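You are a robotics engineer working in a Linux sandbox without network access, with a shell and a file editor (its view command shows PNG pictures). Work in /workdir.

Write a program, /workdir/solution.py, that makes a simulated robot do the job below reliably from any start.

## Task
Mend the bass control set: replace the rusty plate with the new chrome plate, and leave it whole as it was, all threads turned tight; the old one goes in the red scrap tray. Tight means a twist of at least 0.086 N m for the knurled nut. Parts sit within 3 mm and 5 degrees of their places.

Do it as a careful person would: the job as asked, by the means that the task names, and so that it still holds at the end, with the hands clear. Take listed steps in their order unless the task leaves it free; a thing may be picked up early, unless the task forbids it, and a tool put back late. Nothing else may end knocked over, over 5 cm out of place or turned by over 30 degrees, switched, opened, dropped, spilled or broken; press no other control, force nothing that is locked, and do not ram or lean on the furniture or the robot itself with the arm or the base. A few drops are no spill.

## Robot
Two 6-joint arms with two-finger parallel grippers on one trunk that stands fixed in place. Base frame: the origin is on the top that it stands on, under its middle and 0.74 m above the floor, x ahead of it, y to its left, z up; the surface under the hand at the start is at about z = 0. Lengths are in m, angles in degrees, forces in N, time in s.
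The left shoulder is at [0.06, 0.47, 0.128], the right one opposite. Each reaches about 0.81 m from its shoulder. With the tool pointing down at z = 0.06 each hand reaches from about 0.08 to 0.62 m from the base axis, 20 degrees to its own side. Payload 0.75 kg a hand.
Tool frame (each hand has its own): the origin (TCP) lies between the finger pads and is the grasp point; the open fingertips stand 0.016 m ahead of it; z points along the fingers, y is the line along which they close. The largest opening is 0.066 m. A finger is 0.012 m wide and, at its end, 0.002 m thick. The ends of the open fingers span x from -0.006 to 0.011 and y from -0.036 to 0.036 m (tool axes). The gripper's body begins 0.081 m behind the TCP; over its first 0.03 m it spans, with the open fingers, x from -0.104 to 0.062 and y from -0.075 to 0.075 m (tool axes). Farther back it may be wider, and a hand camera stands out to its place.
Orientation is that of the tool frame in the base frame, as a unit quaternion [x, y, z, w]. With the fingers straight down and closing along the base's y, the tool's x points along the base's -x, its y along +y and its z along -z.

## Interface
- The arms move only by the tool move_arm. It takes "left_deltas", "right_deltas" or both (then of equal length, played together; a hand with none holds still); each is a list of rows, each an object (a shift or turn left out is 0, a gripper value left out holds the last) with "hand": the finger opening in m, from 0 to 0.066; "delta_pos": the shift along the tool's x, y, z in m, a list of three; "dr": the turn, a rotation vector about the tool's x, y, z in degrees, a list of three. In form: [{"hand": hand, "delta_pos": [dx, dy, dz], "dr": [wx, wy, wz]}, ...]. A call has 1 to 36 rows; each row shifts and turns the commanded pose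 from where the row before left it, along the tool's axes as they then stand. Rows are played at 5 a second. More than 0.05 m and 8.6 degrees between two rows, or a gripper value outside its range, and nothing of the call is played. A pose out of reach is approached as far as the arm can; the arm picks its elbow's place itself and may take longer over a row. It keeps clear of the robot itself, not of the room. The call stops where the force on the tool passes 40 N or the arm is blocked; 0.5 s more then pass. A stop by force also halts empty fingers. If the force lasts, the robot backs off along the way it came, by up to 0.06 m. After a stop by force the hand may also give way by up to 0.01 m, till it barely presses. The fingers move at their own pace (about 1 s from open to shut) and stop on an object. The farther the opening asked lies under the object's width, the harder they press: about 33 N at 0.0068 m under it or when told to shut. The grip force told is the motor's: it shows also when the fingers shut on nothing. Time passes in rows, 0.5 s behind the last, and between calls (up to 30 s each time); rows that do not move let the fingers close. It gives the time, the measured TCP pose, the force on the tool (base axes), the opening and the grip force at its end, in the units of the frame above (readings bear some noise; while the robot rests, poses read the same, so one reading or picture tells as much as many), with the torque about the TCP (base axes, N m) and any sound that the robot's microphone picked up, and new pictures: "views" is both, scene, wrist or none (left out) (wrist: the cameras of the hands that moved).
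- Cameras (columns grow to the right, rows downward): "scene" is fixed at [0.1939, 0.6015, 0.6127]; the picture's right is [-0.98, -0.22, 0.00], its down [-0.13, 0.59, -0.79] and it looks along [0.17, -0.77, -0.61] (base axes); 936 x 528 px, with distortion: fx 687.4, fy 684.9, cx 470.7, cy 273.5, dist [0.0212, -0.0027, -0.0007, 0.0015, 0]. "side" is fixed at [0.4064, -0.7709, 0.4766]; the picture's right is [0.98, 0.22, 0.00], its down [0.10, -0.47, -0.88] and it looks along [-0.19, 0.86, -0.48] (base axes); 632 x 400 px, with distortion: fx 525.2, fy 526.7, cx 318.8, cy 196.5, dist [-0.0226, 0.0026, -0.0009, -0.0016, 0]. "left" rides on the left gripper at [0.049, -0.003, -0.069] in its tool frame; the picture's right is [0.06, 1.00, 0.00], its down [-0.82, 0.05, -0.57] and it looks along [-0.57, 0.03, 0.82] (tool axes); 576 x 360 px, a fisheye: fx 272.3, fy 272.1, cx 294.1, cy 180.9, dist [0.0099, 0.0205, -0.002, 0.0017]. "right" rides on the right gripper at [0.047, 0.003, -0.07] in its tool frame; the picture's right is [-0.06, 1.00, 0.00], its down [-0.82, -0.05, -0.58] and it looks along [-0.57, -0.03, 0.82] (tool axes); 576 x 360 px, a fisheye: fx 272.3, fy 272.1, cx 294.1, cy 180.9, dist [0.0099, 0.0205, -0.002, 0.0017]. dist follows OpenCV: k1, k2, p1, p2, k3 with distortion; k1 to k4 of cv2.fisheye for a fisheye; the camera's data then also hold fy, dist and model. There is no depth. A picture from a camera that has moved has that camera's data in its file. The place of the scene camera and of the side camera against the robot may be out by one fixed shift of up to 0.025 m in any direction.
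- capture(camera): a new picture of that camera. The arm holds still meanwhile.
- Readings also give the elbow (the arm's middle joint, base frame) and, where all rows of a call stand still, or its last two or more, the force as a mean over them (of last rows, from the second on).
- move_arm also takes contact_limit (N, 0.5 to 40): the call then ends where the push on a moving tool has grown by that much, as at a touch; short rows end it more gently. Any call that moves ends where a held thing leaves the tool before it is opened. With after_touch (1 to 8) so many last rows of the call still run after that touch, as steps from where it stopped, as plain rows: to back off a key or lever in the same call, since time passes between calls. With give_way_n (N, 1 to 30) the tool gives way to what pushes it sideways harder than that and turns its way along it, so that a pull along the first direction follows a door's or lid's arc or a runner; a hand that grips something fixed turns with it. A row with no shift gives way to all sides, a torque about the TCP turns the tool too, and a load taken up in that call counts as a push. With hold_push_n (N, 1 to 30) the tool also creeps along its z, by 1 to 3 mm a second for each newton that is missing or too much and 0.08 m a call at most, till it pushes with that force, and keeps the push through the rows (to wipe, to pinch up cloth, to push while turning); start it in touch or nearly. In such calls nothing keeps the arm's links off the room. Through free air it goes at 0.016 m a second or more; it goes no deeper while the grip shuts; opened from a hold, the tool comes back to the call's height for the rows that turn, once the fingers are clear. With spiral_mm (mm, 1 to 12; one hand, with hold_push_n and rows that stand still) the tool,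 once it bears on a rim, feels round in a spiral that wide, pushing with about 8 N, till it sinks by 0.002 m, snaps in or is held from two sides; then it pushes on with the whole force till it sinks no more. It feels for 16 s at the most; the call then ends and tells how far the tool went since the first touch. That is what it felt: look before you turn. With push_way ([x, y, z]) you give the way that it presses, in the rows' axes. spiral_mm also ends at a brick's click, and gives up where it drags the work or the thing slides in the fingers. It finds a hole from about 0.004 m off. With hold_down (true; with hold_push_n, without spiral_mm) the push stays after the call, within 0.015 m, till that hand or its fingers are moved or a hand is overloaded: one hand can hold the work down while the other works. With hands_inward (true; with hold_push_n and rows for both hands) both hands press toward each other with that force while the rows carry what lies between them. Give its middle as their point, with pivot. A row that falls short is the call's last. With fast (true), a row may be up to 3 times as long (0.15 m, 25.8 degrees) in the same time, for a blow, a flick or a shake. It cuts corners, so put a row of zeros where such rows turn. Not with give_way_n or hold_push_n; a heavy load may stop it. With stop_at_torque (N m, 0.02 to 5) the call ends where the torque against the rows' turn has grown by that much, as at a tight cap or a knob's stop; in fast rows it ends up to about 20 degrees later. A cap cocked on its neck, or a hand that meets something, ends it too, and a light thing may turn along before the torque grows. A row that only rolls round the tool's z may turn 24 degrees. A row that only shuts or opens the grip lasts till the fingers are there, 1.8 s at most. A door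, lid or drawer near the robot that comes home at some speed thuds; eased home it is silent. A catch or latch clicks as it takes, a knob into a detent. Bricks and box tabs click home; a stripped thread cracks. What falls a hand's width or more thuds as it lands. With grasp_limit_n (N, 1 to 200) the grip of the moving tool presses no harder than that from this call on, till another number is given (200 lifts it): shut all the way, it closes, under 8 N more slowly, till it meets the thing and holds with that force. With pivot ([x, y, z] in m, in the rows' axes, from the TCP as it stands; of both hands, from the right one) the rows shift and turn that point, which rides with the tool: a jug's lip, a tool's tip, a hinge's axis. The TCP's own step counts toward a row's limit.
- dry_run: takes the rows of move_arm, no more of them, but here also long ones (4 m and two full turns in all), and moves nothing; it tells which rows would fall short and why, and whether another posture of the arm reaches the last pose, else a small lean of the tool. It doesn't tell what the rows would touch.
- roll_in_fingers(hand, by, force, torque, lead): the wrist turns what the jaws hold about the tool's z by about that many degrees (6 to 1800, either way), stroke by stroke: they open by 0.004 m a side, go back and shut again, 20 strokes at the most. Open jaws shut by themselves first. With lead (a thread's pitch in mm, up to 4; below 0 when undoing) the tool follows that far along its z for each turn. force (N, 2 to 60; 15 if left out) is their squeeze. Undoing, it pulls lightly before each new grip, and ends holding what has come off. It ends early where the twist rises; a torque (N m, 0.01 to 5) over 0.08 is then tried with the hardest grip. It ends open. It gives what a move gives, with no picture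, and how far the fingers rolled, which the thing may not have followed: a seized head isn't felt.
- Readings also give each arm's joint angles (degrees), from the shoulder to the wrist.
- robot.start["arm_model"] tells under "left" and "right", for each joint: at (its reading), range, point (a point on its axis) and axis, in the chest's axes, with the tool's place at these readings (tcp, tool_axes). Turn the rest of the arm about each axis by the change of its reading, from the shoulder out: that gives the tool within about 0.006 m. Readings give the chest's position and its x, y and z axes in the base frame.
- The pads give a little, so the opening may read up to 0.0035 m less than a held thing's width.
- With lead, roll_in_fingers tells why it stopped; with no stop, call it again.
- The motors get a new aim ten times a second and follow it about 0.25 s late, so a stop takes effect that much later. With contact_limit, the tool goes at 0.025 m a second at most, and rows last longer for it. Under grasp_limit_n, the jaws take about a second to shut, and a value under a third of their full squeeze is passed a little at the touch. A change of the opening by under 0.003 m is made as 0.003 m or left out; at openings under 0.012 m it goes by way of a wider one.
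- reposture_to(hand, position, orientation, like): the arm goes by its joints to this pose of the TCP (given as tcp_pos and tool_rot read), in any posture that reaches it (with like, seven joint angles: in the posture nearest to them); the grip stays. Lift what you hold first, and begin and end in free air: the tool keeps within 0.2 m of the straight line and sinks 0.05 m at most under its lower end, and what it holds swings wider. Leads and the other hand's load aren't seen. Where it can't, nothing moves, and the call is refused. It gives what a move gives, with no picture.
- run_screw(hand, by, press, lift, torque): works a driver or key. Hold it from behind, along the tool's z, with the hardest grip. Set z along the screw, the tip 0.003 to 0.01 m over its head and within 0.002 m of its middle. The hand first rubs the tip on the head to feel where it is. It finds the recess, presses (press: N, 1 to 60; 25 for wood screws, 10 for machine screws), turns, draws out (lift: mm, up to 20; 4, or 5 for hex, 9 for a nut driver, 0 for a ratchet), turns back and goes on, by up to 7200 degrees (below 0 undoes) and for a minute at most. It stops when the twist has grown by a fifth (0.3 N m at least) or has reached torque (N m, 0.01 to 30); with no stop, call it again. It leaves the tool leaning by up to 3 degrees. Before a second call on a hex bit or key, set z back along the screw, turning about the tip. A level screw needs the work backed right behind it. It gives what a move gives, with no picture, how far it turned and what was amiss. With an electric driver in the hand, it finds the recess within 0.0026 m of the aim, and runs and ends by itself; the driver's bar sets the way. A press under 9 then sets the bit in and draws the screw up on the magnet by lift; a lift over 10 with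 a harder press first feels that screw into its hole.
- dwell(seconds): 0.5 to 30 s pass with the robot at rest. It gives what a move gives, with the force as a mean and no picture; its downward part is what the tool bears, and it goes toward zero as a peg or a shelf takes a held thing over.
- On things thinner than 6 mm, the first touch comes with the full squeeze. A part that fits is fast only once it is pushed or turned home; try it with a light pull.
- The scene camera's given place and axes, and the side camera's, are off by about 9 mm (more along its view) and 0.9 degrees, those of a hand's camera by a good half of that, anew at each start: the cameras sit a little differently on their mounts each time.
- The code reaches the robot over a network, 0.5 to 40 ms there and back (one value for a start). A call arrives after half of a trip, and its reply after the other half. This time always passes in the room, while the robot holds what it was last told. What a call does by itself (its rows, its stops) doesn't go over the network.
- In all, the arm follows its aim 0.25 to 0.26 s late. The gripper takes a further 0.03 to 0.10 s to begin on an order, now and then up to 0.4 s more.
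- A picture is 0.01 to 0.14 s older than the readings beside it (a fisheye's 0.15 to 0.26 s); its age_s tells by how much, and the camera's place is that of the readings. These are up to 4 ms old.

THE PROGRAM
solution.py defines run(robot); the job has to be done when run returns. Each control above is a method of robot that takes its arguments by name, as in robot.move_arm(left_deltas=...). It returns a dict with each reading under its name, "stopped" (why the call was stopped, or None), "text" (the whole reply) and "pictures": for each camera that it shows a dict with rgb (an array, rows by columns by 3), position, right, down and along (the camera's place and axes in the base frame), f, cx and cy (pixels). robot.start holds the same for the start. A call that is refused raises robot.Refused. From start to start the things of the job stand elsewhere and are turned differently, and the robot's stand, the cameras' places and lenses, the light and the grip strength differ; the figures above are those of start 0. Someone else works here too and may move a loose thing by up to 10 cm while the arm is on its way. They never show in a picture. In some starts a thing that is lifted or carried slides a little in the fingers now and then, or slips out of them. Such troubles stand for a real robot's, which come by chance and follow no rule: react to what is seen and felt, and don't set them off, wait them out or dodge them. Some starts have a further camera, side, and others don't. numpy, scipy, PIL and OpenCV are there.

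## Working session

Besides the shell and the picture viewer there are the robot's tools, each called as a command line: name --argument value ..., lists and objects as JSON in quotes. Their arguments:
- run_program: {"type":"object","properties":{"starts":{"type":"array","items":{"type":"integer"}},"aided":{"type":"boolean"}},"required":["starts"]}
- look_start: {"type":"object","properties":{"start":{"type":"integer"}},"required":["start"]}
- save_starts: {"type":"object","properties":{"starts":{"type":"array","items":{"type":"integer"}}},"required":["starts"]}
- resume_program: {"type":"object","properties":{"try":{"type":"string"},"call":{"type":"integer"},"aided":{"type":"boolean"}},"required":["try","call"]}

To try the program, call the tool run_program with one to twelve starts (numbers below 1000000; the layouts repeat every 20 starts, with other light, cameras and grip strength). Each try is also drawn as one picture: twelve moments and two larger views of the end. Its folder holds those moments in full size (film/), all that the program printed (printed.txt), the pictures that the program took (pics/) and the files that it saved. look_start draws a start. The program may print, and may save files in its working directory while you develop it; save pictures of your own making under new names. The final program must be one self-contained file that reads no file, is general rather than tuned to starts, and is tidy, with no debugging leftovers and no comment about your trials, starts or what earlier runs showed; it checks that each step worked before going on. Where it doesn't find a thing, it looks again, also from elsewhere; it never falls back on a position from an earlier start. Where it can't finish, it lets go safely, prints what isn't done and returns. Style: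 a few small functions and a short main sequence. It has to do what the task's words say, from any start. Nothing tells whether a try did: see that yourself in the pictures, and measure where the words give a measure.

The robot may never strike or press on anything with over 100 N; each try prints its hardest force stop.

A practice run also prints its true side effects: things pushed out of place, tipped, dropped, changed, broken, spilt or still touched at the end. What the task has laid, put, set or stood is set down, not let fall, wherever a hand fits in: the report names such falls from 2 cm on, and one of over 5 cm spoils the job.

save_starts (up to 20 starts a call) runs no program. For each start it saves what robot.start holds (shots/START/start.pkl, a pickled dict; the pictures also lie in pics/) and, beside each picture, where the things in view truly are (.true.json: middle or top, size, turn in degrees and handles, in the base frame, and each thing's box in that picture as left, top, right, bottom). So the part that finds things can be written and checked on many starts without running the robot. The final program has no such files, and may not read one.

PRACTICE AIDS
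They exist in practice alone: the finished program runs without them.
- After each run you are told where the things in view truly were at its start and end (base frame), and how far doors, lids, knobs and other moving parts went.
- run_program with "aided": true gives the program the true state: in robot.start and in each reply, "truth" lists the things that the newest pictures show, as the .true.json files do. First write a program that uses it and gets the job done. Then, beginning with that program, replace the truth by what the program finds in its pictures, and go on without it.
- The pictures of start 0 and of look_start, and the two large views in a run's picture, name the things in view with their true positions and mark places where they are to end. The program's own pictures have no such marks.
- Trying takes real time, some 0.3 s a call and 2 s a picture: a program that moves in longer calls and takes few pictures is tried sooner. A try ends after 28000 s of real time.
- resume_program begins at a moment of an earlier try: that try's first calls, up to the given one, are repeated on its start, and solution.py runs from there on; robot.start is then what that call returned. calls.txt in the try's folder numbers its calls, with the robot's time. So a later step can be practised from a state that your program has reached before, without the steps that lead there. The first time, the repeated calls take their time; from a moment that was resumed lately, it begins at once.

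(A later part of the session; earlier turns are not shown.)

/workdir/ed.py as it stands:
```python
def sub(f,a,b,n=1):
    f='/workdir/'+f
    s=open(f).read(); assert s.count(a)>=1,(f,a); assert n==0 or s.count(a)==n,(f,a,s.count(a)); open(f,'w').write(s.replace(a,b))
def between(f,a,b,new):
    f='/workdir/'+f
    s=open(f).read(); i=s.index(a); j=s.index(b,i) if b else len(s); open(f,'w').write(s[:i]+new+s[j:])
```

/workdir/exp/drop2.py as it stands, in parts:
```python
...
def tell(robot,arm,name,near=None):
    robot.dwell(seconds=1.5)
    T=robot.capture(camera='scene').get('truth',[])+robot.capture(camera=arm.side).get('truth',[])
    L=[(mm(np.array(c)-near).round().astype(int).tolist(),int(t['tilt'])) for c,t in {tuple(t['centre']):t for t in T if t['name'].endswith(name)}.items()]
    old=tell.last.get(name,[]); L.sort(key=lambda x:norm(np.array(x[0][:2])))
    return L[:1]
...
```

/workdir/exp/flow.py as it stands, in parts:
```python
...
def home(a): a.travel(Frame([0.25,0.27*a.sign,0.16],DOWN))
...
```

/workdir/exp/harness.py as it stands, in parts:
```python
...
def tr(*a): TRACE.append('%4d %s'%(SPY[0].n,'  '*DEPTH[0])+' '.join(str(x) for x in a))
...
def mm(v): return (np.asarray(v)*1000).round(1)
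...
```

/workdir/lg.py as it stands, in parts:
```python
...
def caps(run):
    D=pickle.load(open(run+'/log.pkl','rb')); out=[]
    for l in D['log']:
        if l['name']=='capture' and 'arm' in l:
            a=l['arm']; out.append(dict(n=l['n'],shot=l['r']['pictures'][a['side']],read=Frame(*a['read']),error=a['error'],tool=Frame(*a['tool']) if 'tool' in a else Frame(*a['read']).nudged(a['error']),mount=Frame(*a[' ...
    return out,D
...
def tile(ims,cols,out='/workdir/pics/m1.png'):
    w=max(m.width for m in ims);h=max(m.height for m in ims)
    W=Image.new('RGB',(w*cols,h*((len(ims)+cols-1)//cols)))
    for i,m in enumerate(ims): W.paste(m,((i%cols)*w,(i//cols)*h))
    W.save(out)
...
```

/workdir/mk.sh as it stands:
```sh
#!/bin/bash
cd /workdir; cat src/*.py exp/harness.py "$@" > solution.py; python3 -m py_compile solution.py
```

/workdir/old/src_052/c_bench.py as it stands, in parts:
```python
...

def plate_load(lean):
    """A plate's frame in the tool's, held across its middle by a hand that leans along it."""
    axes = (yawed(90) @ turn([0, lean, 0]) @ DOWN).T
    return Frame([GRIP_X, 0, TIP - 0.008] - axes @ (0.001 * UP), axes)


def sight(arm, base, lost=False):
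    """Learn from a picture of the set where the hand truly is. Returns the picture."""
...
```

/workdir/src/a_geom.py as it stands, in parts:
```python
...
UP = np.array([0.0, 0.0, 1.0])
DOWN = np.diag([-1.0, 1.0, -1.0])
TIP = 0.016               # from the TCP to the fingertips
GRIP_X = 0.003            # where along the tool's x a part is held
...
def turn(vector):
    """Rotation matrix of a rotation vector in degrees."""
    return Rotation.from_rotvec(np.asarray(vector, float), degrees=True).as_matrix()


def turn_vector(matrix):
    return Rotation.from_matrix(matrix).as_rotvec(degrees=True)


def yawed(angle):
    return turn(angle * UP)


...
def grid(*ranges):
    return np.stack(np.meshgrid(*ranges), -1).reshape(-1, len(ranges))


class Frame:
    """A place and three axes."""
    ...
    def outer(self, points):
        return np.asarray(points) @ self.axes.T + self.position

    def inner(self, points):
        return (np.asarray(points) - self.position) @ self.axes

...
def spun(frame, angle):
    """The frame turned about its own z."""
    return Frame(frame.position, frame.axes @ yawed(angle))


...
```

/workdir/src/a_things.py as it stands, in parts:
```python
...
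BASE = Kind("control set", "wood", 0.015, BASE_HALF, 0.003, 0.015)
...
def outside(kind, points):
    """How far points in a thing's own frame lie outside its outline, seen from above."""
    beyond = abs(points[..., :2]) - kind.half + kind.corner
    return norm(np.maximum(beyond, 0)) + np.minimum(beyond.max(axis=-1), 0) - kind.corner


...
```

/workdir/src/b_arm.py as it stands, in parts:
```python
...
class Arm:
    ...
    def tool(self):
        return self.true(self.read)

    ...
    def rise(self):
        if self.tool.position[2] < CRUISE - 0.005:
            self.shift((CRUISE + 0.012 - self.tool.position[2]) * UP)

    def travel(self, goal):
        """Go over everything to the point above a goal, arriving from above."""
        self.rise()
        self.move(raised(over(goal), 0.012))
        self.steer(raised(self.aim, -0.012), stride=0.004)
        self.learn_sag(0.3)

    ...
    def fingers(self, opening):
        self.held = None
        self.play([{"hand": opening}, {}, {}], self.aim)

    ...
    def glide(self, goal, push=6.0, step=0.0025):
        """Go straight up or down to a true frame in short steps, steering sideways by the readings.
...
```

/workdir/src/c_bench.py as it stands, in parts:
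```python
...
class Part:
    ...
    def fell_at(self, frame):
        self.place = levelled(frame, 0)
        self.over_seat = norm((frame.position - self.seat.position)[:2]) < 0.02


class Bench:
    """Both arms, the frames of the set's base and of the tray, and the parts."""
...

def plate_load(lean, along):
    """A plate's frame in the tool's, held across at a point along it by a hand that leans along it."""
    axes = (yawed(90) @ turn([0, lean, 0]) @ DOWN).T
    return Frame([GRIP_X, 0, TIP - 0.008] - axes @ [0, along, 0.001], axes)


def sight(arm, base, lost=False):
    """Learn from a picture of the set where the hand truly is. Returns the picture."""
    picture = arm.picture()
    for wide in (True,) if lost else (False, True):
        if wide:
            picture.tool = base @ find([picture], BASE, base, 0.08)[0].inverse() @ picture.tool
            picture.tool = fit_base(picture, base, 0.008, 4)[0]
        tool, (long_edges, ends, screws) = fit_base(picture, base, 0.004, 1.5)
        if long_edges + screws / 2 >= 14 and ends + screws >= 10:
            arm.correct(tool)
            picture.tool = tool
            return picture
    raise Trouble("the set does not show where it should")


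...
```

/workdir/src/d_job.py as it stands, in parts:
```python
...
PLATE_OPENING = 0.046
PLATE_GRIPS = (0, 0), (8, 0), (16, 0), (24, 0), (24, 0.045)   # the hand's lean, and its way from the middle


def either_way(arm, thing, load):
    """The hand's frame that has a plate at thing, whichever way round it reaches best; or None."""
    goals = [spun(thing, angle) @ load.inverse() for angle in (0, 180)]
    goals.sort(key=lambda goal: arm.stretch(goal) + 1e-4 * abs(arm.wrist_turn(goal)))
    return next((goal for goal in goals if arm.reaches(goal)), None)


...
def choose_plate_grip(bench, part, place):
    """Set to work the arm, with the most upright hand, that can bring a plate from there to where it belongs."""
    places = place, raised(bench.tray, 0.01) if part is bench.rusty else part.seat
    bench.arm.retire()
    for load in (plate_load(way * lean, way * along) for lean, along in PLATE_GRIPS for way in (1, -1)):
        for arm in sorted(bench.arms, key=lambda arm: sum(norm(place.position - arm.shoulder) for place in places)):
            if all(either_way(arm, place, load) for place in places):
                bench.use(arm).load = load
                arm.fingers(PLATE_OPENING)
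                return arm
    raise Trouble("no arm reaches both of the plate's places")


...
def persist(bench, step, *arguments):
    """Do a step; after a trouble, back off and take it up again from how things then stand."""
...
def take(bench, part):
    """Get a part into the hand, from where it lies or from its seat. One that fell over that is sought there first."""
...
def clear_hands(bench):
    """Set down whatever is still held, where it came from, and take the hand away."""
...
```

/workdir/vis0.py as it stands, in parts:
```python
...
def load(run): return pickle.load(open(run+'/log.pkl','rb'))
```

resume_program --try "054_start6" --call 842

```text
start 6: the program ran to its end; ended at 1454 s after 630 calls; force stops 0; side effects: cp leaflet is still touched; cp plate old was dropped, not set down; picture: runs/056_start6/film.png
truly, at the start (base frame, m): chrome plate middle [0.331, 0.147, 0.019], turned -19.0 degrees; knurled nut middle [0.316, 0.012, 0.039], turned -90.0 degrees; dome knob middle [0.316, 0.012, 0.053], turned -90.0 degrees; knurled nut middle [0.316, -0.04, 0.039], turned -90.0 degrees; dome knob middle [0.316, -0.04, 0.053], turned -90.0 degrees; knurled nut middle [0.316, -0.092, 0.039], turned -90.0 degrees; dome knob middle [0.316, -0.092, 0.053], turned -90.0 degrees; rusty plate middle [0.316, -0.04, 0.035], turned -90.0 degrees; red scrap tray top [0.292, -0.256, 0.004], turned -88.0 degrees; plate rest middle [0.331, 0.147, 0.009], turned -109.0 degrees; scrap tray middle [0.292, -0.256, 0.014], turned -88.0 degrees; leaflet middle [0.598, -0.103, 0.133], turned -91.0 degrees; keeper bar middle [0.301, -0.48, 0.018], turned -90.0 degrees; ferrite bar middle [0.246, -0.48, 0.018], turned -90.0 degrees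; keeper bar middle [0.356, -0.48, 0.018], turned -90.0 degrees; ribbed board middle [0.301, -0.48, 0.007], turned -90.0 degrees
truly, at the end (base frame, m): chrome plate middle [0.331, 0.147, 0.019], turned -19.0 degrees; knurled nut middle [0.3, 0.092, 0.003], turned 113.0 degrees; dome knob middle [0.245, 0.0, 0.009], turned -89.0 degrees; knurled nut middle [0.209, -0.023, 0.003], turned -23.0 degrees; dome knob middle [0.248, -0.044, 0.009], turned -89.0 degrees; knurled nut middle [0.314, -0.176, 0.003], turned -23.0 degrees; dome knob middle [0.249, -0.09, 0.009], turned -90.0 degrees; rusty plate middle [0.466, 0.04, 0.001], turned -84.0 degrees; red scrap tray top [0.292, -0.256, 0.004], turned -88.0 degrees; leaflet middle [0.604, -0.098, 0.133], turned -90.0 degrees; plate rest middle [0.331, 0.147, 0.009], turned -109.0 degrees; scrap tray middle [0.292, -0.256, 0.014], turned -88.0 degrees; machine head middle [0.126, 0.742, 0.019], turned 90.0 degrees
054_start6 7
890 lift_plate Trouble('the rusty plate is not between the fingers')
960 pick_up_plate Trouble('the rusty plate is no longer under the hand')
1002 hover Trouble("the plate's place is out of reach")
1141 pick_up_plate Trouble('the fingers missed the rusty plate')
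1206 pick_up_plate Trouble('the fingers missed the rusty plate')
1272 pick_up_plate Trouble('the fingers missed the rusty plate')
1339 pick_up_plate Trouble('the fingers missed the rusty plate')
1406 pick_up_plate Trouble('the fingers missed the rusty plate')
1471 pick_up_plate Trouble('the fingers missed the rusty plate')
END Trouble('the fingers missed the rusty plate')
calls 1471 real 270
```

```bash
cd /workdir; awk '$1>=1002 && $1<=1206' runs/056_start6/trace.txt | cut -c1-200 | grep -v "dry\]"; python3 - <<'E'
from lg import *
C,D=caps('runs/056_start6')
tile([Image.fromarray(c['shot']['rgb']).resize((480,300)) for c in C if 1002<c['n']<=1141][-3:]+[Image.open(sorted(glob.glob('runs/056_start6/film/*'))[-1]).resize((480,300))],4)
E
```

```text
1002         find rusty plate r140 [460.2  36.7   0. ] [0.  0.  2.5] d [56. 82.] s 0.89
1002       !! hover Trouble("the plate's place is out of reach")
1002 >> back_off
1014   glide True miss [-0.5 -0.7  0.6  0.   0.   0. ] r tip [295.2 -46.5 187.2] F [ -8. -15.  -6.] w 45.7
1014 >> carry rusty plate-42.0
1014   >> pick_up_plate rusty plate-42.0
1014     >> choose_plate_grip rusty plate-42.0
1024     >> hover
1029       find rusty plate r30 [460.2  40.7   0. ] [0.  0.  2.5] d [0. 4.] s 0.87
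1032     fit_outline [ 1.   1.3 -0.8] [-0.6 -0.1  0.9] d [ 1.   1.3 -0.8 -0.6 -0.1  0.9] q 1.00
1051     glide True miss [-0.1 -0.6 -1.2  0.2 -0.3 -0. ] r tip [461.7  -2.9  21.3] F [3. 3. 3.] w 45.7
1053     fit_outline [0.  0.3 0.5] [-0.1  0.   0.1] d [ 0.   0.3  0.5 -0.1  0.   0.1] q 0.99
1061     glide False miss [ 0.6 -0.4 10.   0.3 -0.3  0.1] r tip [462.5  -2.9   2.9] F [-9. -9.  9.] w 46.2
1066     grasp True r tip [463.8  -1.5   3.7] F [-2. -2.  0.] w 30.9
1070     [move_arm] stopped in row 1 (right hand): the held thing left the tool; the commanded pose is now the measured one
1070     !! pick_up_plate Trouble('the rusty plate slipped out of the fingers')
1070 >> back_off
1088   glide True miss [-1.4 -1.5 -0.8 -0.7  1.   0. ] r tip [461.2  -4.2  27.7] F [ 1. -0. -6.] w 10.0
1089 >> carry rusty plate-42.0
1089   >> pick_up_plate rusty plate-42.0
1089     >> choose_plate_grip rusty plate-42.0
1099     >> hover
1104       find rusty plate r30 [467.9  39.7   0. ] [  -0.    -0.  -173.1] d [8. 0.] s 0.89
1109       find rusty plate r30 [467.9  39.7   0. ] [  -0.    -0.  -173.1] d [0. 0.] s 0.90
1112     fit_outline [ 0.4  0.7 -0.9] [-0.5 -0.  -0.7] d [ 0.4  0.7 -0.9 -0.5 -0.  -0.7] q 1.00
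1131     glide True miss [-0.1 -0.8 -0.1  0.4 -0.1 -0.3] r tip [472.   -3.3  22.4] F [-1. -2.  2.] w 46.0
1133     fit_outline [0.4 0.  0.4] [-0.1 -0.  -0. ] d [ 0.4  0.   0.4 -0.1 -0.  -0. ] q 1.00
1136     glide False miss [ 1.   1.8 21.6  0.8 -0.5  0.3] r tip [472.6  -0.6  14.5] F [2. 1. 7.] w 46.0
1141     grasp False r tip [472.3  -0.3  12.6] F [6. 5. 1.] w 0.0
1141     !! pick_up_plate Trouble('the fingers missed the rusty plate')
1141 >> back_off
1159   glide True miss [-1.2 -1.5 -0.2 -1.1  0.8  0.4] r tip [471.5  -1.5  33.2] F [-0. -0. -5.] w 10.0
1160 >> carry rusty plate-42.0
1160   >> pick_up_plate rusty plate-42.0
1160     >> choose_plate_grip rusty plate-42.0
1169     >> hover
1174       find rusty plate r30 [467.9  39.7   0. ] [  -0.    -0.  -173.1] d [0. 0.] s 0.88
1177     fit_outline [ 0.6  0.5 -0.6] [-0.6 -0.1 -0.7] d [ 0.6  0.5 -0.6 -0.6 -0.1 -0.7] q 1.00
1196     glide True miss [ 0.3  0.3 -0.3  0.5 -0.1  0.1] r tip [472.1  -2.   22.4] F [0. 1. 3.] w 46.0
1198     fit_outline [0.  0.2 0.4] [-0.1  0.  -0.1] d [ 0.   0.2  0.4 -0.1  0.  -0.1] q 0.99
1201     glide False miss [ 1.3  2.2 19.7  1.  -0.6  0.1] r tip [473.2  -0.1  12.8] F [5. 5. 8.] w 46.0
1206     grasp False r tip [472.6  -0.5  11.9] F [4. 5. 1.] w 0.0
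1206     !! pick_up_plate Trouble('the fingers missed the rusty plate')
1206 >> back_off
```

View /workdir/pics/m1.png

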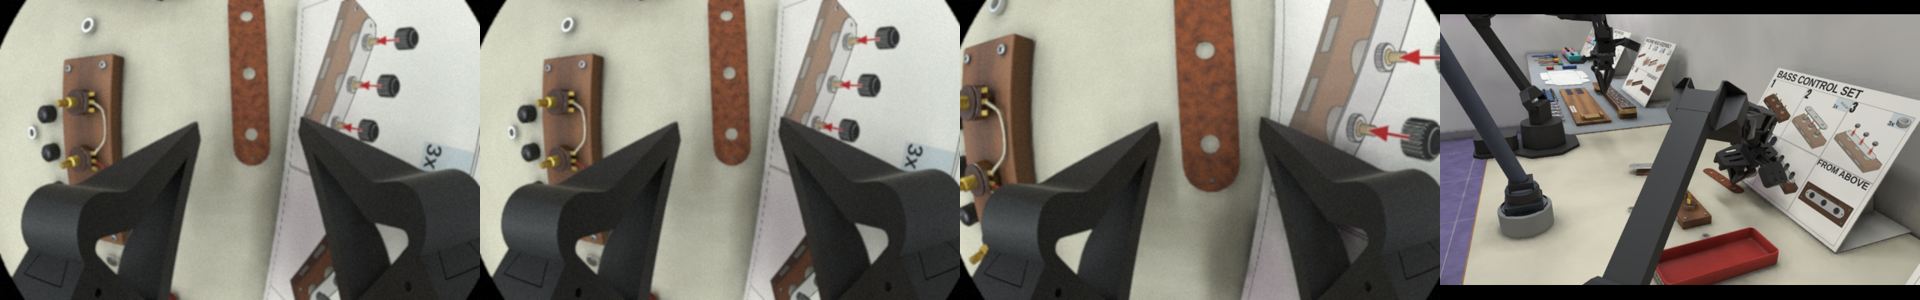

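```bash
cd /workdir; for f in runs/0[4-5]*/trace.txt; do awk -v f=${f:5:12} '/>> pick_up_plate/{on=1;nm=$4;lv="";g=""} on&&/find .* r30/{lv=$0; sub(/.*r30 /,"",lv); lv=substr(lv,1,22)} on&&/glide/&&!gr{gl=$3" "$(NF-5)} on&&/grasp/{gr=1; gp=$3; tz=$0; sub(/.*tip/,"",tz); tz=substr(tz,1,23)} on&&(/!! pick_up_plate|!! hover/||/>> (lay_in|seat_chr)/){ if(tz ~ / -?[0-5]\.[0-9]?\]/ || /!!/) print f,nm,lv,gp,tz,$2,$3,$5,$6,$7; on=0;gr=0;tz="";gp=""}' $f; done | grep -v "054_start6\|055_start6\|056_start6" | cut -c1-140
```

```text
046_start10/ rusty [316.9 -53.1   0. ] [  False  [320.4 -50.1  19.8] F  !! pick_up_plate fingers missed the
046_start10/ rusty [316.9 -51.1   0. ] [  False  [321.3 -49.7  19.6] F  !! pick_up_plate fingers missed the
046_start10/ rusty [316.9 -53.1   0. ] [  False  [321.7 -50.7  19.4] F  !! pick_up_plate fingers missed the
046_start10/ rusty [316.9 -53.1   0. ] [  False  [320.7 -51.5  19.8] F  !! pick_up_plate fingers missed the
046_start6/t chrome [334.5 146.6   9. ] [  True  [331.2 146.4  10.3] F  !! pick_up_plate chrome plate slipped
052_start68/ chrome [244.5 129.   18. ] [  True  [244.5 129.9  10.3] F  !! pick_up_plate chrome plate slipped
052_start75/ chrome [331.7 328.    0. ] [  True  [333.8 329.7  -1.7] F  >> seat_chrome_plate plate62.4  
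```

```bash
cd /workdir; python3 - <<'E'
from ed import *
between('src/c_bench.py','def plate_load','def sight','''def plate_load(lean):
    """A plate's frame in the tool's, held across its middle by a hand that leans along it."""
    axes = (yawed(90) @ turn([0, lean, 0]) @ DOWN).T
    return Frame([GRIP_X, 0, TIP - 0.008] - axes @ (0.001 * UP), axes)


''')
sub('src/d_job.py','''    for load in (plate_load(way * lean, way * along) for lean, along in PLATE_GRIPS for way in (1, -1)):
''','''    for load in map(plate_load, (0, 8, -8, 16, -16, 24, -24)):
''')
sub('src/d_job.py','''PLATE_GRIPS = (0, 0), (8, 0), (16, 0), (24, 0), (24, 0.045)   # the hand's lean, and its way from the middle
''','')
E
for f in runs/*/trace.txt; do awk -v f=${f:5:12} '/DROP/{d=$1} /left the tool/{ if(!(d && $1-d<6)) print f,$1,last} /^ *[0-9]+ >> /{last=$3" "$4" "$5}' $f; done | sed 's#/tr*##' | sort -t_ -k2 | tr '\n' ';'; echo; ls runs | grep -E "start(6|68|75|42)$" | tr '\n' ' '
```

```text
023_start0 356 take_off nut5.4 ;024_start0 784 scrap_rusty_plate  ;024_start1 815 scrap_rusty_plate  ;023_start12/ 350 take_off nut170.8 ;036_start35/ 950 fit_chrome_plate  ;024_start4 868 scrap_rusty_plate  ;056_start6 1070 carry rusty plate-42.0;054_start6 842 carry rusty plate-42.0;052_start68/ 955 carry chrome plate59.0;052_start75/ 960 carry chrome plate62.4;
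021_start6 034_start6 039_start42 041_start42 042_start42 043_start42 044_start42 046_start6 052_start68 052_start75 054_start6 055_start6 056_start6 
```

```bash
cd /workdir; cat > exp/drop5.py <<'E'

def main(robot):
    bench=Bench(robot); persist(bench,survey); rng=np.random.default_rng(); u=rng.uniform
    part=bench.chrome; home=part.place
    def lift(bench,part):
        take(bench,part); bench.arm.rise()
    for i in range(6):
        n0=robot.n
        try: persist(bench,lift,part)
        except Trouble as e: print('GAVE UP',e); return clear_hands(bench)
        arm=bench.arm
        print('  got',robot.n-n0,arm.side[0],mm(arm.load.position),(turn_vector(arm.load.axes@plate_load(0).axes.T)).round(0))
        if i==5: break
        while True:
            d=np.r_[u(-.035,.035),0,0]*1.7+[0,u(-.03,.03),0]
            th=spun(Frame(np.r_[home.outer(d)[:2],u(.03,.05)],home.axes),u(-25,25))
            ends=th.outer(grid([0],np.linspace(-.07,.07,9),[0]))
            if outside(BASE,bench.base.inner(ends)).min()<0.02: continue
            goal=either_way(arm,th,arm.load)
            if goal: break
        arm.travel(goal); arm.glide(goal); arm.fingers(PLATE_OPENING); part.fell_at(arm.tool@arm.load); arm.rise()
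        m=('DROP',robot.n,mm(d)[:2],*tell(robot,arm,'chrome plate',th.position*[1,1,0])); print(*m,end=''); tr(*m)
    clear_hands(bench)
E
./mk.sh exp/drop2.py exp/drop5.py
```

```text
(no output)
```

run_program --starts '[0,1,2,4,7,11,13,16]' --aided true

```text
start 0: the program ran to its end; ended at 1037 s after 900 calls; force stops 0; side effects: none; picture: runs/057_start0/film.png
truly, at the start (base frame, m): chrome plate middle [0.268, 0.137, 0.019], turned -23.0 degrees; knurled nut middle [0.366, 0.012, 0.039], turned -90.0 degrees; dome knob middle [0.366, 0.012, 0.053], turned -90.0 degrees; knurled nut middle [0.366, -0.04, 0.039], turned -90.0 degrees; dome knob middle [0.366, -0.04, 0.053], turned -90.0 degrees; knurled nut middle [0.366, -0.092, 0.039], turned -90.0 degrees; dome knob middle [0.366, -0.092, 0.053], turned -90.0 degrees; rusty plate middle [0.366, -0.04, 0.035], turned -90.0 degrees; red scrap tray top [0.318, -0.256, 0.004], turned -88.0 degrees; scrap tray middle [0.318, -0.256, 0.014], turned -88.0 degrees; plate rest middle [0.268, 0.137, 0.009], turned -113.0 degrees; leaflet middle [0.608, 0.037, 0.133], turned -94.0 degrees; ferrite bar middle [0.296, -0.48, 0.018], turned -90.0 degrees; keeper bar middle [0.351, -0.48, 0.018], turned -90.0 degrees; ribbed board middle [0.351, -0.48, 0.007], turned -90.0 degrees; keeper bar middle [0.406, -0.48, 0.018], turned -90.0 degrees
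truly, at the end (base frame, m): chrome plate middle [0.302, 0.169, 0.016], turned 1.0 degrees; knurled nut middle [0.366, 0.012, 0.039], turned -90.0 degrees; dome knob middle [0.366, 0.012, 0.053], turned -90.0 degrees; knurled nut middle [0.366, -0.04, 0.039], turned -90.0 degrees; dome knob middle [0.366, -0.04, 0.053], turned -90.0 degrees; knurled nut middle [0.366, -0.092, 0.039], turned -90.0 degrees; dome knob middle [0.366, -0.092, 0.053], turned -90.0 degrees; rusty plate middle [0.366, -0.04, 0.035], turned -90.0 degrees; red scrap tray top [0.318, -0.256, 0.004], turned -88.0 degrees; ferrite bar middle [0.296, -0.48, 0.018], turned -90.0 degrees; keeper bar middle [0.351, -0.48, 0.018], turned -90.0 degrees; scrap tray middle [0.318, -0.256, 0.014], turned -88.0 degrees; ribbed board middle [0.351, -0.48, 0.007], turned -90.0 degrees; keeper bar middle [0.406, -0.48, 0.018], turned -90.0 degrees; plate rest middle [0.27, 0.12, 0.009], turned -106.0 degrees; pickup base middle [0.291, -0.66, 0.023], turned -90.0 degrees
  got 59 l [ 3.7 -0.   8.2] [  0. -16.  -0.]
DROP 145 [  2.6 -28. ] ([-4, 7, 19], 0)  got 58 l [ 3.2 -0.1  8.7] [  0. -16.   0.]
DROP 224 [ 37.4 -15.1] ([-3, 6, 12], 9)270 pick_up_plate Trouble('the fingers missed the chrome plate')
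329 pick_up_plate Trouble('the fingers missed the chrome plate')
388 pick_up_plate Trouble('the fingers missed the chrome plate')
447 pick_up_plate Trouble('the fingers missed the chrome plate')
504 pick_up_plate Trouble('the fingers missed the chrome plate')
564 pick_up_plate Trouble('the fingers missed the chrome plate')
634 pick_up_plate Trouble('the fingers missed the chrome plate')
722 search Trouble('the chrome plate was not found')
810 search Trouble('the chrome plate was not found')
898 search Trouble('the chrome plate was not found')
GAVE UP the chrome plate was not found
calls 900 real 980

start 1: the program ran to its end; ended at 706 s after 747 calls; force stops 0; side effects: none; picture: runs/057_start1/film.png
truly, at the start (base frame, m): chrome plate middle [0.405, 0.202, 0.019], turned 32.0 degrees; knurled nut middle [0.316, 0.062, 0.039], turned -90.0 degrees; dome knob middle [0.316, 0.062, 0.053], turned -90.0 degrees; knurled nut middle [0.316, 0.01, 0.039], turned -90.0 degrees; dome knob middle [0.316, 0.01, 0.053], turned -90.0 degrees; knurled nut middle [0.316, -0.042, 0.039], turned -90.0 degrees; dome knob middle [0.316, -0.042, 0.053], turned -90.0 degrees; rusty plate middle [0.316, 0.01, 0.035], turned -90.0 degrees; red scrap tray top [0.223, -0.042, 0.004], turned 5.0 degrees; scrap tray middle [0.223, -0.042, 0.014], turned 5.0 degrees; plate rest middle [0.405, 0.202, 0.009], turned -58.0 degrees; leaflet middle [0.492, -0.111, 0.133], turned -82.0 degrees; keeper bar middle [0.301, -0.43, 0.018], turned -90.0 degrees; ferrite bar middle [0.246, -0.43, 0.018], turned -90.0 degrees
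truly, at the end (base frame, m): chrome plate middle [0.379, 0.232, 0.001], turned -146.0 degrees; knurled nut middle [0.316, 0.062, 0.039], turned -90.0 degrees; dome knob middle [0.316, 0.062, 0.053], turned -90.0 degrees; knurled nut middle [0.316, 0.01, 0.039], turned -90.0 degrees; dome knob middle [0.316, 0.01, 0.053], turned -90.0 degrees; knurled nut middle [0.316, -0.042, 0.039], turned -90.0 degrees; dome knob middle [0.316, -0.042, 0.053], turned -90.0 degrees; rusty plate middle [0.316, 0.01, 0.035], turned -90.0 degrees; red scrap tray top [0.223, -0.042, 0.004], turned 5.0 degrees; ferrite bar middle [0.246, -0.43, 0.018], turned -90.0 degrees; keeper bar middle [0.301, -0.43, 0.018], turned -90.0 degrees; ribbed board middle [0.301, -0.43, 0.007], turned -90.0 degrees; keeper bar middle [0.356, -0.43, 0.018], turned -90.0 degrees; pickup base middle [0.241, -0.61, 0.023], turned -90.0 degrees; plate rest middle [0.412, 0.202, 0.009], turned -58.0 degrees; pickup shell middle [0.361, -0.61, 0.011], turned -90.0 degrees
  got 63 l [ 2.2 -0.   8. ] [ 0. -1. -0.]
DROP 151 [-20.9 -14.9] ([-4, -2, 10], 34)199 pick_up_plate Trouble('the fingers missed the chrome plate')
259 pick_up_plate Trouble('the fingers missed the chrome plate')
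317 pick_up_plate Trouble('the fingers missed the chrome plate')
376 pick_up_plate Trouble('the fingers missed the chrome plate')
434 pick_up_plate Trouble('the fingers missed the chrome plate')
493 pick_up_plate Trouble('the fingers missed the chrome plate')
552 pick_up_plate Trouble('the fingers missed the chrome plate')
611 pick_up_plate Trouble('the fingers missed the chrome plate')
669 pick_up_plate Trouble('the fingers missed the chrome plate')
728 pick_up_plate Trouble('the fingers missed the chrome plate')
GAVE UP the fingers missed the chrome plate
calls 747 real 674

start 2: the program ran to its end; ended at 793 s after 861 calls; force stops 0; side effects: none; picture: runs/057_start2/film.png
truly, at the start (base frame, m): chrome plate middle [0.242, 0.136, 0.019], turned -10.0 degrees; knurled nut middle [0.366, 0.112, 0.039], turned -90.0 degrees; dome knob middle [0.366, 0.112, 0.053], turned -90.0 degrees; knurled nut middle [0.366, 0.06, 0.039], turned -90.0 degrees; dome knob middle [0.366, 0.06, 0.053], turned -90.0 degrees; knurled nut middle [0.366, 0.008, 0.039], turned -90.0 degrees; dome knob middle [0.366, 0.008, 0.053], turned -90.0 degrees; rusty plate middle [0.366, 0.06, 0.035], turned -90.0 degrees; red scrap tray top [0.34, -0.152, 0.004], turned -96.0 degrees; plate rest middle [0.242, 0.136, 0.009], turned -100.0 degrees; scrap tray middle [0.34, -0.152, 0.014], turned -96.0 degrees; leaflet middle [0.588, 0.034, 0.133], turned -89.0 degrees; keeper bar middle [0.351, -0.38, 0.018], turned -90.0 degrees; ferrite bar middle [0.296, -0.38, 0.018], turned -90.0 degrees; keeper bar middle [0.406, -0.38, 0.018], turned -90.0 degrees; ribbed board middle [0.351, -0.38, 0.007], turned -90.0 degrees
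truly, at the end (base frame, m): chrome plate middle [0.224, 0.177, 0.001], turned -10.0 degrees; knurled nut middle [0.366, 0.112, 0.039], turned -90.0 degrees; dome knob middle [0.366, 0.112, 0.053], turned -90.0 degrees; knurled nut middle [0.366, 0.06, 0.039], turned -90.0 degrees; dome knob middle [0.366, 0.06, 0.053], turned -90.0 degrees; knurled nut middle [0.366, 0.008, 0.039], turned -90.0 degrees; dome knob middle [0.366, 0.008, 0.053], turned -90.0 degrees; rusty plate middle [0.366, 0.06, 0.035], turned -90.0 degrees; red scrap tray top [0.34, -0.152, 0.004], turned -96.0 degrees; ferrite bar middle [0.296, -0.38, 0.018], turned -90.0 degrees; keeper bar middle [0.351, -0.38, 0.018], turned -90.0 degrees; ribbed board middle [0.351, -0.38, 0.007], turned -90.0 degrees; keeper bar middle [0.406, -0.38, 0.018], turned -90.0 degrees; pickup base middle [0.291, -0.56, 0.023], turned -90.0 degrees; pickup shell middle [0.411, -0.56, 0.011], turned -90.0 degrees; plate rest middle [0.243, 0.129, 0.009], turned -99.0 degrees
  got 59 l [3.6 0.  7.6] [ 0.  0. -0.]
DROP 145 [-50.6  22. ] ([-7, -7, 1], 0)  got 57 l [ 3.4  0.  16.7] [-0. -0. -0.]
DROP 221 [ 7.1 12.5] ([-6, -6, 19], 0)  got 55 l [3.1 0.  8.2] [ 0. -0.  0.]
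DROP 300 [20.  27.7] ([-3, 2, 4], 10)346 pick_up_plate Trouble('the fingers missed the chrome plate')
401 pick_up_plate Trouble('the fingers missed the chrome plate')
456 pick_up_plate Trouble('the fingers missed the chrome plate')
511 pick_up_plate Trouble('the fingers missed the chrome plate')
565 pick_up_plate Trouble('the fingers missed the chrome plate')
619 pick_up_plate Trouble('the fingers missed the chrome plate')
674 pick_up_plate Trouble('the fingers missed the chrome plate')
730 pick_up_plate Trouble('the fingers missed the chrome plate')
786 pick_up_plate Trouble('the fingers missed the chrome plate')
843 pick_up_plate Trouble('the fingers missed the chrome plate')
GAVE UP the fingers missed the chrome plate
calls 861 real 711

start 4: the program ran to its end; ended at 757 s after 791 calls; force stops 0; side effects: none; picture: runs/057_start4/film.png
truly, at the start (base frame, m): chrome plate middle [0.296, 0.291, 0.019], turned -29.0 degrees; knurled nut middle [0.266, 0.112, 0.039], turned -90.0 degrees; dome knob middle [0.266, 0.112, 0.053], turned -90.0 degrees; knurled nut middle [0.266, 0.06, 0.039], turned -90.0 degrees; dome knob middle [0.266, 0.06, 0.053], turned -90.0 degrees; knurled nut middle [0.266, 0.008, 0.039], turned -90.0 degrees; dome knob middle [0.266, 0.008, 0.053], turned -90.0 degrees; rusty plate middle [0.266, 0.06, 0.035], turned -90.0 degrees; red scrap tray top [0.298, -0.105, 0.004], turned 82.0 degrees; scrap tray middle [0.298, -0.105, 0.014], turned 82.0 degrees; plate rest middle [0.296, 0.291, 0.009], turned -119.0 degrees; leaflet middle [0.549, 0.128, 0.133], turned -90.0 degrees; keeper bar middle [0.306, -0.38, 0.018], turned -90.0 degrees; keeper bar middle [0.251, -0.38, 0.018], turned -90.0 degrees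; ribbed board middle [0.251, -0.38, 0.007], turned -90.0 degrees; ferrite bar middle [0.196, -0.38, 0.018], turned -90.0 degrees
truly, at the end (base frame, m): chrome plate middle [0.412, 0.467, 0.001], turned -33.0 degrees; knurled nut middle [0.266, 0.112, 0.039], turned -90.0 degrees; dome knob middle [0.266, 0.112, 0.053], turned -90.0 degrees; knurled nut middle [0.266, 0.06, 0.039], turned -90.0 degrees; dome knob middle [0.266, 0.06, 0.053], turned -90.0 degrees; knurled nut middle [0.266, 0.008, 0.039], turned -90.0 degrees; dome knob middle [0.266, 0.008, 0.053], turned -90.0 degrees; rusty plate middle [0.266, 0.06, 0.035], turned -90.0 degrees; red scrap tray top [0.298, -0.105, 0.004], turned 82.0 degrees; keeper bar middle [0.251, -0.38, 0.018], turned -90.0 degrees; ferrite bar middle [0.196, -0.38, 0.018], turned -90.0 degrees; keeper bar middle [0.306, -0.38, 0.018], turned -90.0 degrees; ribbed board middle [0.251, -0.38, 0.007], turned -90.0 degrees; plate rest middle [0.296, 0.291, 0.009], turned -119.0 degrees; pickup base middle [0.191, -0.56, 0.023], turned -90.0 degrees; pickup shell middle [0.311, -0.56, 0.011], turned -90.0 degrees
  got 55 l [3.3 0.  8.2] [ 0. -1.  0.]
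DROP 143 [53.9  4.2] ([1, -5, 1], 0)190 pick_up_plate Trouble('the fingers missed the chrome plate')
255 pick_up_plate Trouble('the fingers missed the chrome plate')
320 pick_up_plate Trouble('the fingers missed the chrome plate')
386 pick_up_plate Trouble('the fingers missed the chrome plate')
450 pick_up_plate Trouble('the fingers missed the chrome plate')
515 pick_up_plate Trouble('the fingers missed the chrome plate')
580 pick_up_plate Trouble('the fingers missed the chrome plate')
642 pick_up_plate Trouble('the fingers missed the chrome plate')
707 pick_up_plate Trouble('the fingers missed the chrome plate')
772 pick_up_plate Trouble('the fingers missed the chrome plate')
GAVE UP the fingers missed the chrome plate
calls 791 real 704

start 7: the program ran to its end; ended at 676 s after 724 calls; force stops 0; side effects: none; picture: runs/057_start7/film.png
truly, at the start (base frame, m): chrome plate middle [0.222, 0.254, 0.019], turned 7.0 degrees; knurled nut middle [0.266, 0.112, 0.039], turned -90.0 degrees; dome knob middle [0.266, 0.112, 0.053], turned -90.0 degrees; knurled nut middle [0.266, 0.06, 0.039], turned -90.0 degrees; dome knob middle [0.266, 0.06, 0.053], turned -90.0 degrees; knurled nut middle [0.266, 0.008, 0.039], turned -90.0 degrees; dome knob middle [0.266, 0.008, 0.053], turned -90.0 degrees; rusty plate middle [0.266, 0.06, 0.035], turned -90.0 degrees; red scrap tray top [0.156, -0.04, 0.004], turned -166.0 degrees; scrap tray middle [0.156, -0.04, 0.014], turned -166.0 degrees; leaflet middle [0.522, -0.043, 0.133], turned -97.0 degrees; plate rest middle [0.222, 0.254, 0.009], turned -83.0 degrees; keeper bar middle [0.306, -0.38, 0.018], turned -90.0 degrees; keeper bar middle [0.251, -0.38, 0.018], turned -90.0 degrees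; ribbed board middle [0.251, -0.38, 0.007], turned -90.0 degrees; ferrite bar middle [0.196, -0.38, 0.018], turned -90.0 degrees
truly, at the end (base frame, m): chrome plate middle [0.254, 0.284, 0.001], turned 6.0 degrees; knurled nut middle [0.266, 0.112, 0.039], turned -90.0 degrees; dome knob middle [0.266, 0.112, 0.053], turned -90.0 degrees; knurled nut middle [0.266, 0.06, 0.039], turned -90.0 degrees; dome knob middle [0.266, 0.06, 0.053], turned -90.0 degrees; knurled nut middle [0.266, 0.008, 0.039], turned -90.0 degrees; dome knob middle [0.266, 0.008, 0.053], turned -90.0 degrees; rusty plate middle [0.266, 0.06, 0.035], turned -90.0 degrees; red scrap tray top [0.156, -0.04, 0.004], turned -166.0 degrees; keeper bar middle [0.251, -0.38, 0.018], turned -90.0 degrees; ferrite bar middle [0.196, -0.38, 0.018], turned -90.0 degrees; keeper bar middle [0.306, -0.38, 0.018], turned -90.0 degrees; ribbed board middle [0.251, -0.38, 0.007], turned -90.0 degrees; plate rest middle [0.234, 0.241, 0.009], turned -84.0 degrees; pickup shell middle [0.311, -0.56, 0.011], turned -90.0 degrees; pickup base middle [0.191, -0.56, 0.023], turned -90.0 degrees
  got 57 l [1.9 0.1 8.5] [ 0. -1.  0.]
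DROP 143 [-12.8  29.4] ([-1, 8, 10], 36)209 pick_up_plate Trouble('the fingers missed the chrome plate')
263 pick_up_plate Trouble('the fingers missed the chrome plate')
316 pick_up_plate Trouble('the fingers missed the chrome plate')
369 pick_up_plate Trouble('the fingers missed the chrome plate')
424 pick_up_plate Trouble('the fingers missed the chrome plate')
479 pick_up_plate Trouble('the fingers missed the chrome plate')
535 pick_up_plate Trouble('the fingers missed the chrome plate')
590 pick_up_plate Trouble('the fingers missed the chrome plate')
648 pick_up_plate Trouble('the fingers missed the chrome plate')
706 pick_up_plate Trouble('the fingers missed the chrome plate')
GAVE UP the fingers missed the chrome plate
calls 724 real 667

start 11: the program ran to its end; ended at 1439 s after 951 calls; force stops 0; side effects: none; picture: runs/057_start11/film.png
truly, at the start (base frame, m): chrome plate middle [0.228, 0.195, 0.019], turned 38.0 degrees; knurled nut middle [0.316, 0.062, 0.039], turned -90.0 degrees; dome knob middle [0.316, 0.062, 0.053], turned -90.0 degrees; knurled nut middle [0.316, 0.01, 0.039], turned -90.0 degrees; dome knob middle [0.316, 0.01, 0.053], turned -90.0 degrees; knurled nut middle [0.316, -0.042, 0.039], turned -90.0 degrees; dome knob middle [0.316, -0.042, 0.053], turned -90.0 degrees; rusty plate middle [0.316, 0.01, 0.035], turned -90.0 degrees; red scrap tray top [0.306, -0.162, 0.004], turned -81.0 degrees; scrap tray middle [0.306, -0.162, 0.014], turned -81.0 degrees; plate rest middle [0.228, 0.195, 0.009], turned -52.0 degrees; leaflet middle [0.542, 0.091, 0.133], turned -94.0 degrees; keeper bar middle [0.301, -0.43, 0.018], turned -90.0 degrees; keeper bar middle [0.356, -0.43, 0.018], turned -90.0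 degrees; ribbed board middle [0.301, -0.43, 0.007], turned -90.0 degrees; ferrite bar middle [0.246, -0.43, 0.018], turned -90.0 degrees
truly, at the end (base frame, m): chrome plate middle [0.214, 0.198, 0.021], turned -121.0 degrees; knurled nut middle [0.316, 0.062, 0.039], turned -90.0 degrees; dome knob middle [0.316, 0.062, 0.053], turned -90.0 degrees; knurled nut middle [0.316, 0.01, 0.039], turned -90.0 degrees; dome knob middle [0.316, 0.01, 0.053], turned -90.0 degrees; knurled nut middle [0.316, -0.042, 0.039], turned -90.0 degrees; dome knob middle [0.316, -0.042, 0.053], turned -90.0 degrees; rusty plate middle [0.316, 0.01, 0.035], turned -90.0 degrees; red scrap tray top [0.306, -0.162, 0.004], turned -81.0 degrees; ferrite bar middle [0.246, -0.43, 0.018], turned -90.0 degrees; keeper bar middle [0.301, -0.43, 0.018], turned -90.0 degrees; ribbed board middle [0.301, -0.43, 0.007], turned -90.0 degrees; keeper bar middle [0.356, -0.43, 0.018], turned -90.0 degrees; plate rest middle [0.235, 0.191, 0.009], turned -46.0 degrees; pickup base middle [0.241, -0.61, 0.023], turned -90.0 degrees; scrap tray middle [0.306, -0.162, 0.014], turned -81.0 degrees
  got 58 l [ 3.  -0.2  8.8] [-0. -1.  0.]
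DROP 145 [-9.  -5.2] ([-3, 2, 18], 26)191 pick_up_plate Trouble('the fingers missed the chrome plate')
277 search Trouble('the chrome plate was not found')
361 search Trouble('the chrome plate was not found')
445 search Trouble('the chrome plate was not found')
529 search Trouble('the chrome plate was not found')
613 search Trouble('the chrome plate was not found')
697 search Trouble('the chrome plate was not found')
781 search Trouble('the chrome plate was not found')
865 search Trouble('the chrome plate was not found')
949 search Trouble('the chrome plate was not found')
GAVE UP the chrome plate was not found
calls 951 real 1438

start 13: the program ran to its end; ended at 800 s after 854 calls; force stops 0; side effects: none; picture: runs/057_start13/film.png
truly, at the start (base frame, m): chrome plate middle [0.414, 0.293, 0.019], turned 24.0 degrees; knurled nut middle [0.366, 0.112, 0.039], turned -90.0 degrees; dome knob middle [0.366, 0.112, 0.053], turned -90.0 degrees; knurled nut middle [0.366, 0.06, 0.039], turned -90.0 degrees; dome knob middle [0.366, 0.06, 0.053], turned -90.0 degrees; knurled nut middle [0.366, 0.008, 0.039], turned -90.0 degrees; dome knob middle [0.366, 0.008, 0.053], turned -90.0 degrees; rusty plate middle [0.366, 0.06, 0.035], turned -90.0 degrees; red scrap tray top [0.369, -0.138, 0.004], turned -58.0 degrees; scrap tray middle [0.369, -0.138, 0.014], turned -58.0 degrees; plate rest middle [0.414, 0.293, 0.009], turned -66.0 degrees; leaflet middle [0.632, 0.099, 0.133], turned -91.0 degrees; keeper bar middle [0.351, -0.38, 0.018], turned -90.0 degrees; ferrite bar middle [0.296, -0.38, 0.018], turned -90.0 degrees; keeper bar middle [0.406, -0.38, 0.018], turned -90.0 degrees; ribbed board middle [0.351, -0.38, 0.007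], turned -90.0 degrees
truly, at the end (base frame, m): chrome plate middle [0.33, 0.442, 0.001], turned 17.0 degrees; knurled nut middle [0.366, 0.112, 0.039], turned -90.0 degrees; dome knob middle [0.366, 0.112, 0.053], turned -90.0 degrees; knurled nut middle [0.366, 0.06, 0.039], turned -90.0 degrees; dome knob middle [0.366, 0.06, 0.053], turned -90.0 degrees; knurled nut middle [0.366, 0.008, 0.039], turned -90.0 degrees; dome knob middle [0.366, 0.008, 0.053], turned -90.0 degrees; rusty plate middle [0.366, 0.06, 0.035], turned -90.0 degrees; red scrap tray top [0.369, -0.138, 0.004], turned -58.0 degrees; ferrite bar middle [0.296, -0.38, 0.018], turned -90.0 degrees; keeper bar middle [0.351, -0.38, 0.018], turned -90.0 degrees; ribbed board middle [0.351, -0.38, 0.007], turned -90.0 degrees; plate rest middle [0.355, 0.411, 0.009], turned -73.0 degrees; keeper bar middle [0.406, -0.38, 0.018], turned -90.0 degrees; pickup base middle [0.291, -0.56, 0.023], turned -90.0 degrees; pickup shell middle [0.411, -0.56, 0.011], turned -90.0 degrees
  got 58 l [2.8 0.1 8.9] [-1. -0.  0.]
DROP 147 [ 2.3 -7.4] ([-1, 1, 19], 0)  got 54 l [ 3.4  0.1 15.6] [-0. -1. -0.]
DROP 220 [-44.7 -17.4] ([2, 0, 4], 9)266 pick_up_plate Trouble('the fingers missed the chrome plate')
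330 pick_up_plate Trouble('the fingers missed the chrome plate')
388 pick_up_plate Trouble('the fingers missed the chrome plate')
452 pick_up_plate Trouble('the fingers missed the chrome plate')
516 pick_up_plate Trouble('the fingers missed the chrome plate')
581 pick_up_plate Trouble('the fingers missed the chrome plate')
646 pick_up_plate Trouble('the fingers missed the chrome plate')
710 pick_up_plate Trouble('the fingers missed the chrome plate')
774 pick_up_plate Trouble('the fingers missed the chrome plate')
837 pick_up_plate Trouble('the fingers missed the chrome plate')
GAVE UP the fingers missed the chrome plate
calls 854 real 750

start 16: the program ran to its end; ended at 1559 s after 1122 calls; force stops 0; side effects: none; picture: runs/057_start16/film.png
truly, at the start (base frame, m): chrome plate middle [0.289, 0.198, 0.019], turned 20.0 degrees; knurled nut middle [0.316, 0.012, 0.039], turned -90.0 degrees; dome knob middle [0.316, 0.012, 0.053], turned -90.0 degrees; knurled nut middle [0.316, -0.04, 0.039], turned -90.0 degrees; dome knob middle [0.316, -0.04, 0.053], turned -90.0 degrees; knurled nut middle [0.316, -0.092, 0.039], turned -90.0 degrees; dome knob middle [0.316, -0.092, 0.053], turned -90.0 degrees; rusty plate middle [0.316, -0.04, 0.035], turned -90.0 degrees; red scrap tray top [0.338, -0.219, 0.004], turned -105.0 degrees; scrap tray middle [0.338, -0.219, 0.014], turned -105.0 degrees; plate rest middle [0.289, 0.198, 0.009], turned -70.0 degrees; leaflet middle [0.589, 0.067, 0.133], turned -91.0 degrees; keeper bar middle [0.356, -0.48, 0.018], turned -90.0 degrees; keeper bar middle [0.301, -0.48, 0.018], turned -90.0 degrees; ribbed board middle [0.301, -0.48, 0.007], turned -90.0 degrees; ferrite bar middle [0.246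, -0.48, 0.018], turned -90.0 degrees
truly, at the end (base frame, m): chrome plate middle [0.286, 0.139, 0.016], turned -139.0 degrees; knurled nut middle [0.316, 0.012, 0.039], turned -90.0 degrees; dome knob middle [0.316, 0.012, 0.053], turned -90.0 degrees; knurled nut middle [0.316, -0.04, 0.039], turned -90.0 degrees; dome knob middle [0.316, -0.04, 0.053], turned -90.0 degrees; knurled nut middle [0.316, -0.092, 0.039], turned -90.0 degrees; dome knob middle [0.316, -0.092, 0.053], turned -90.0 degrees; rusty plate middle [0.316, -0.04, 0.035], turned -90.0 degrees; red scrap tray top [0.338, -0.219, 0.004], turned -105.0 degrees; ferrite bar middle [0.246, -0.48, 0.018], turned -90.0 degrees; keeper bar middle [0.301, -0.48, 0.018], turned -90.0 degrees; ribbed board middle [0.301, -0.48, 0.007], turned -90.0 degrees; keeper bar middle [0.356, -0.48, 0.018], turned -90.0 degrees; scrap tray middle [0.338, -0.219, 0.014], turned -105.0 degrees; plate rest middle [0.288, 0.19, 0.009], turned -67.0 degrees; pickup base middle [0.241, -0.66, 0.023], turned -90.0 degrees
  got 63 l [ 1.4 -0.   8.8] [-0.  9.  0.]
DROP 146 [-17.8 -13.2] ([-3, 3, 15], 24)193 pick_up_plate Trouble('the fingers missed the chrome plate')
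  got 123 l [ 5.4  0.  17.1] [-0.  9.  0.]
DROP 288 [ 52.5 -23.5] ([-2, 2, 11], 167)337 pick_up_plate Trouble('the fingers missed the chrome plate')
425 search Trouble('the chrome plate was not found')
512 search Trouble('the chrome plate was not found')
599 search Trouble('the chrome plate was not found')
686 search Trouble('the chrome plate was not found')
773 search Trouble('the chrome plate was not found')
860 search Trouble('the chrome plate was not found')
947 search Trouble('the chrome plate was not found')
1034 search Trouble('the chrome plate was not found')
1120 search Trouble('the chrome plate was not found')
GAVE UP the chrome plate was not found
calls 1122 real 1509
```

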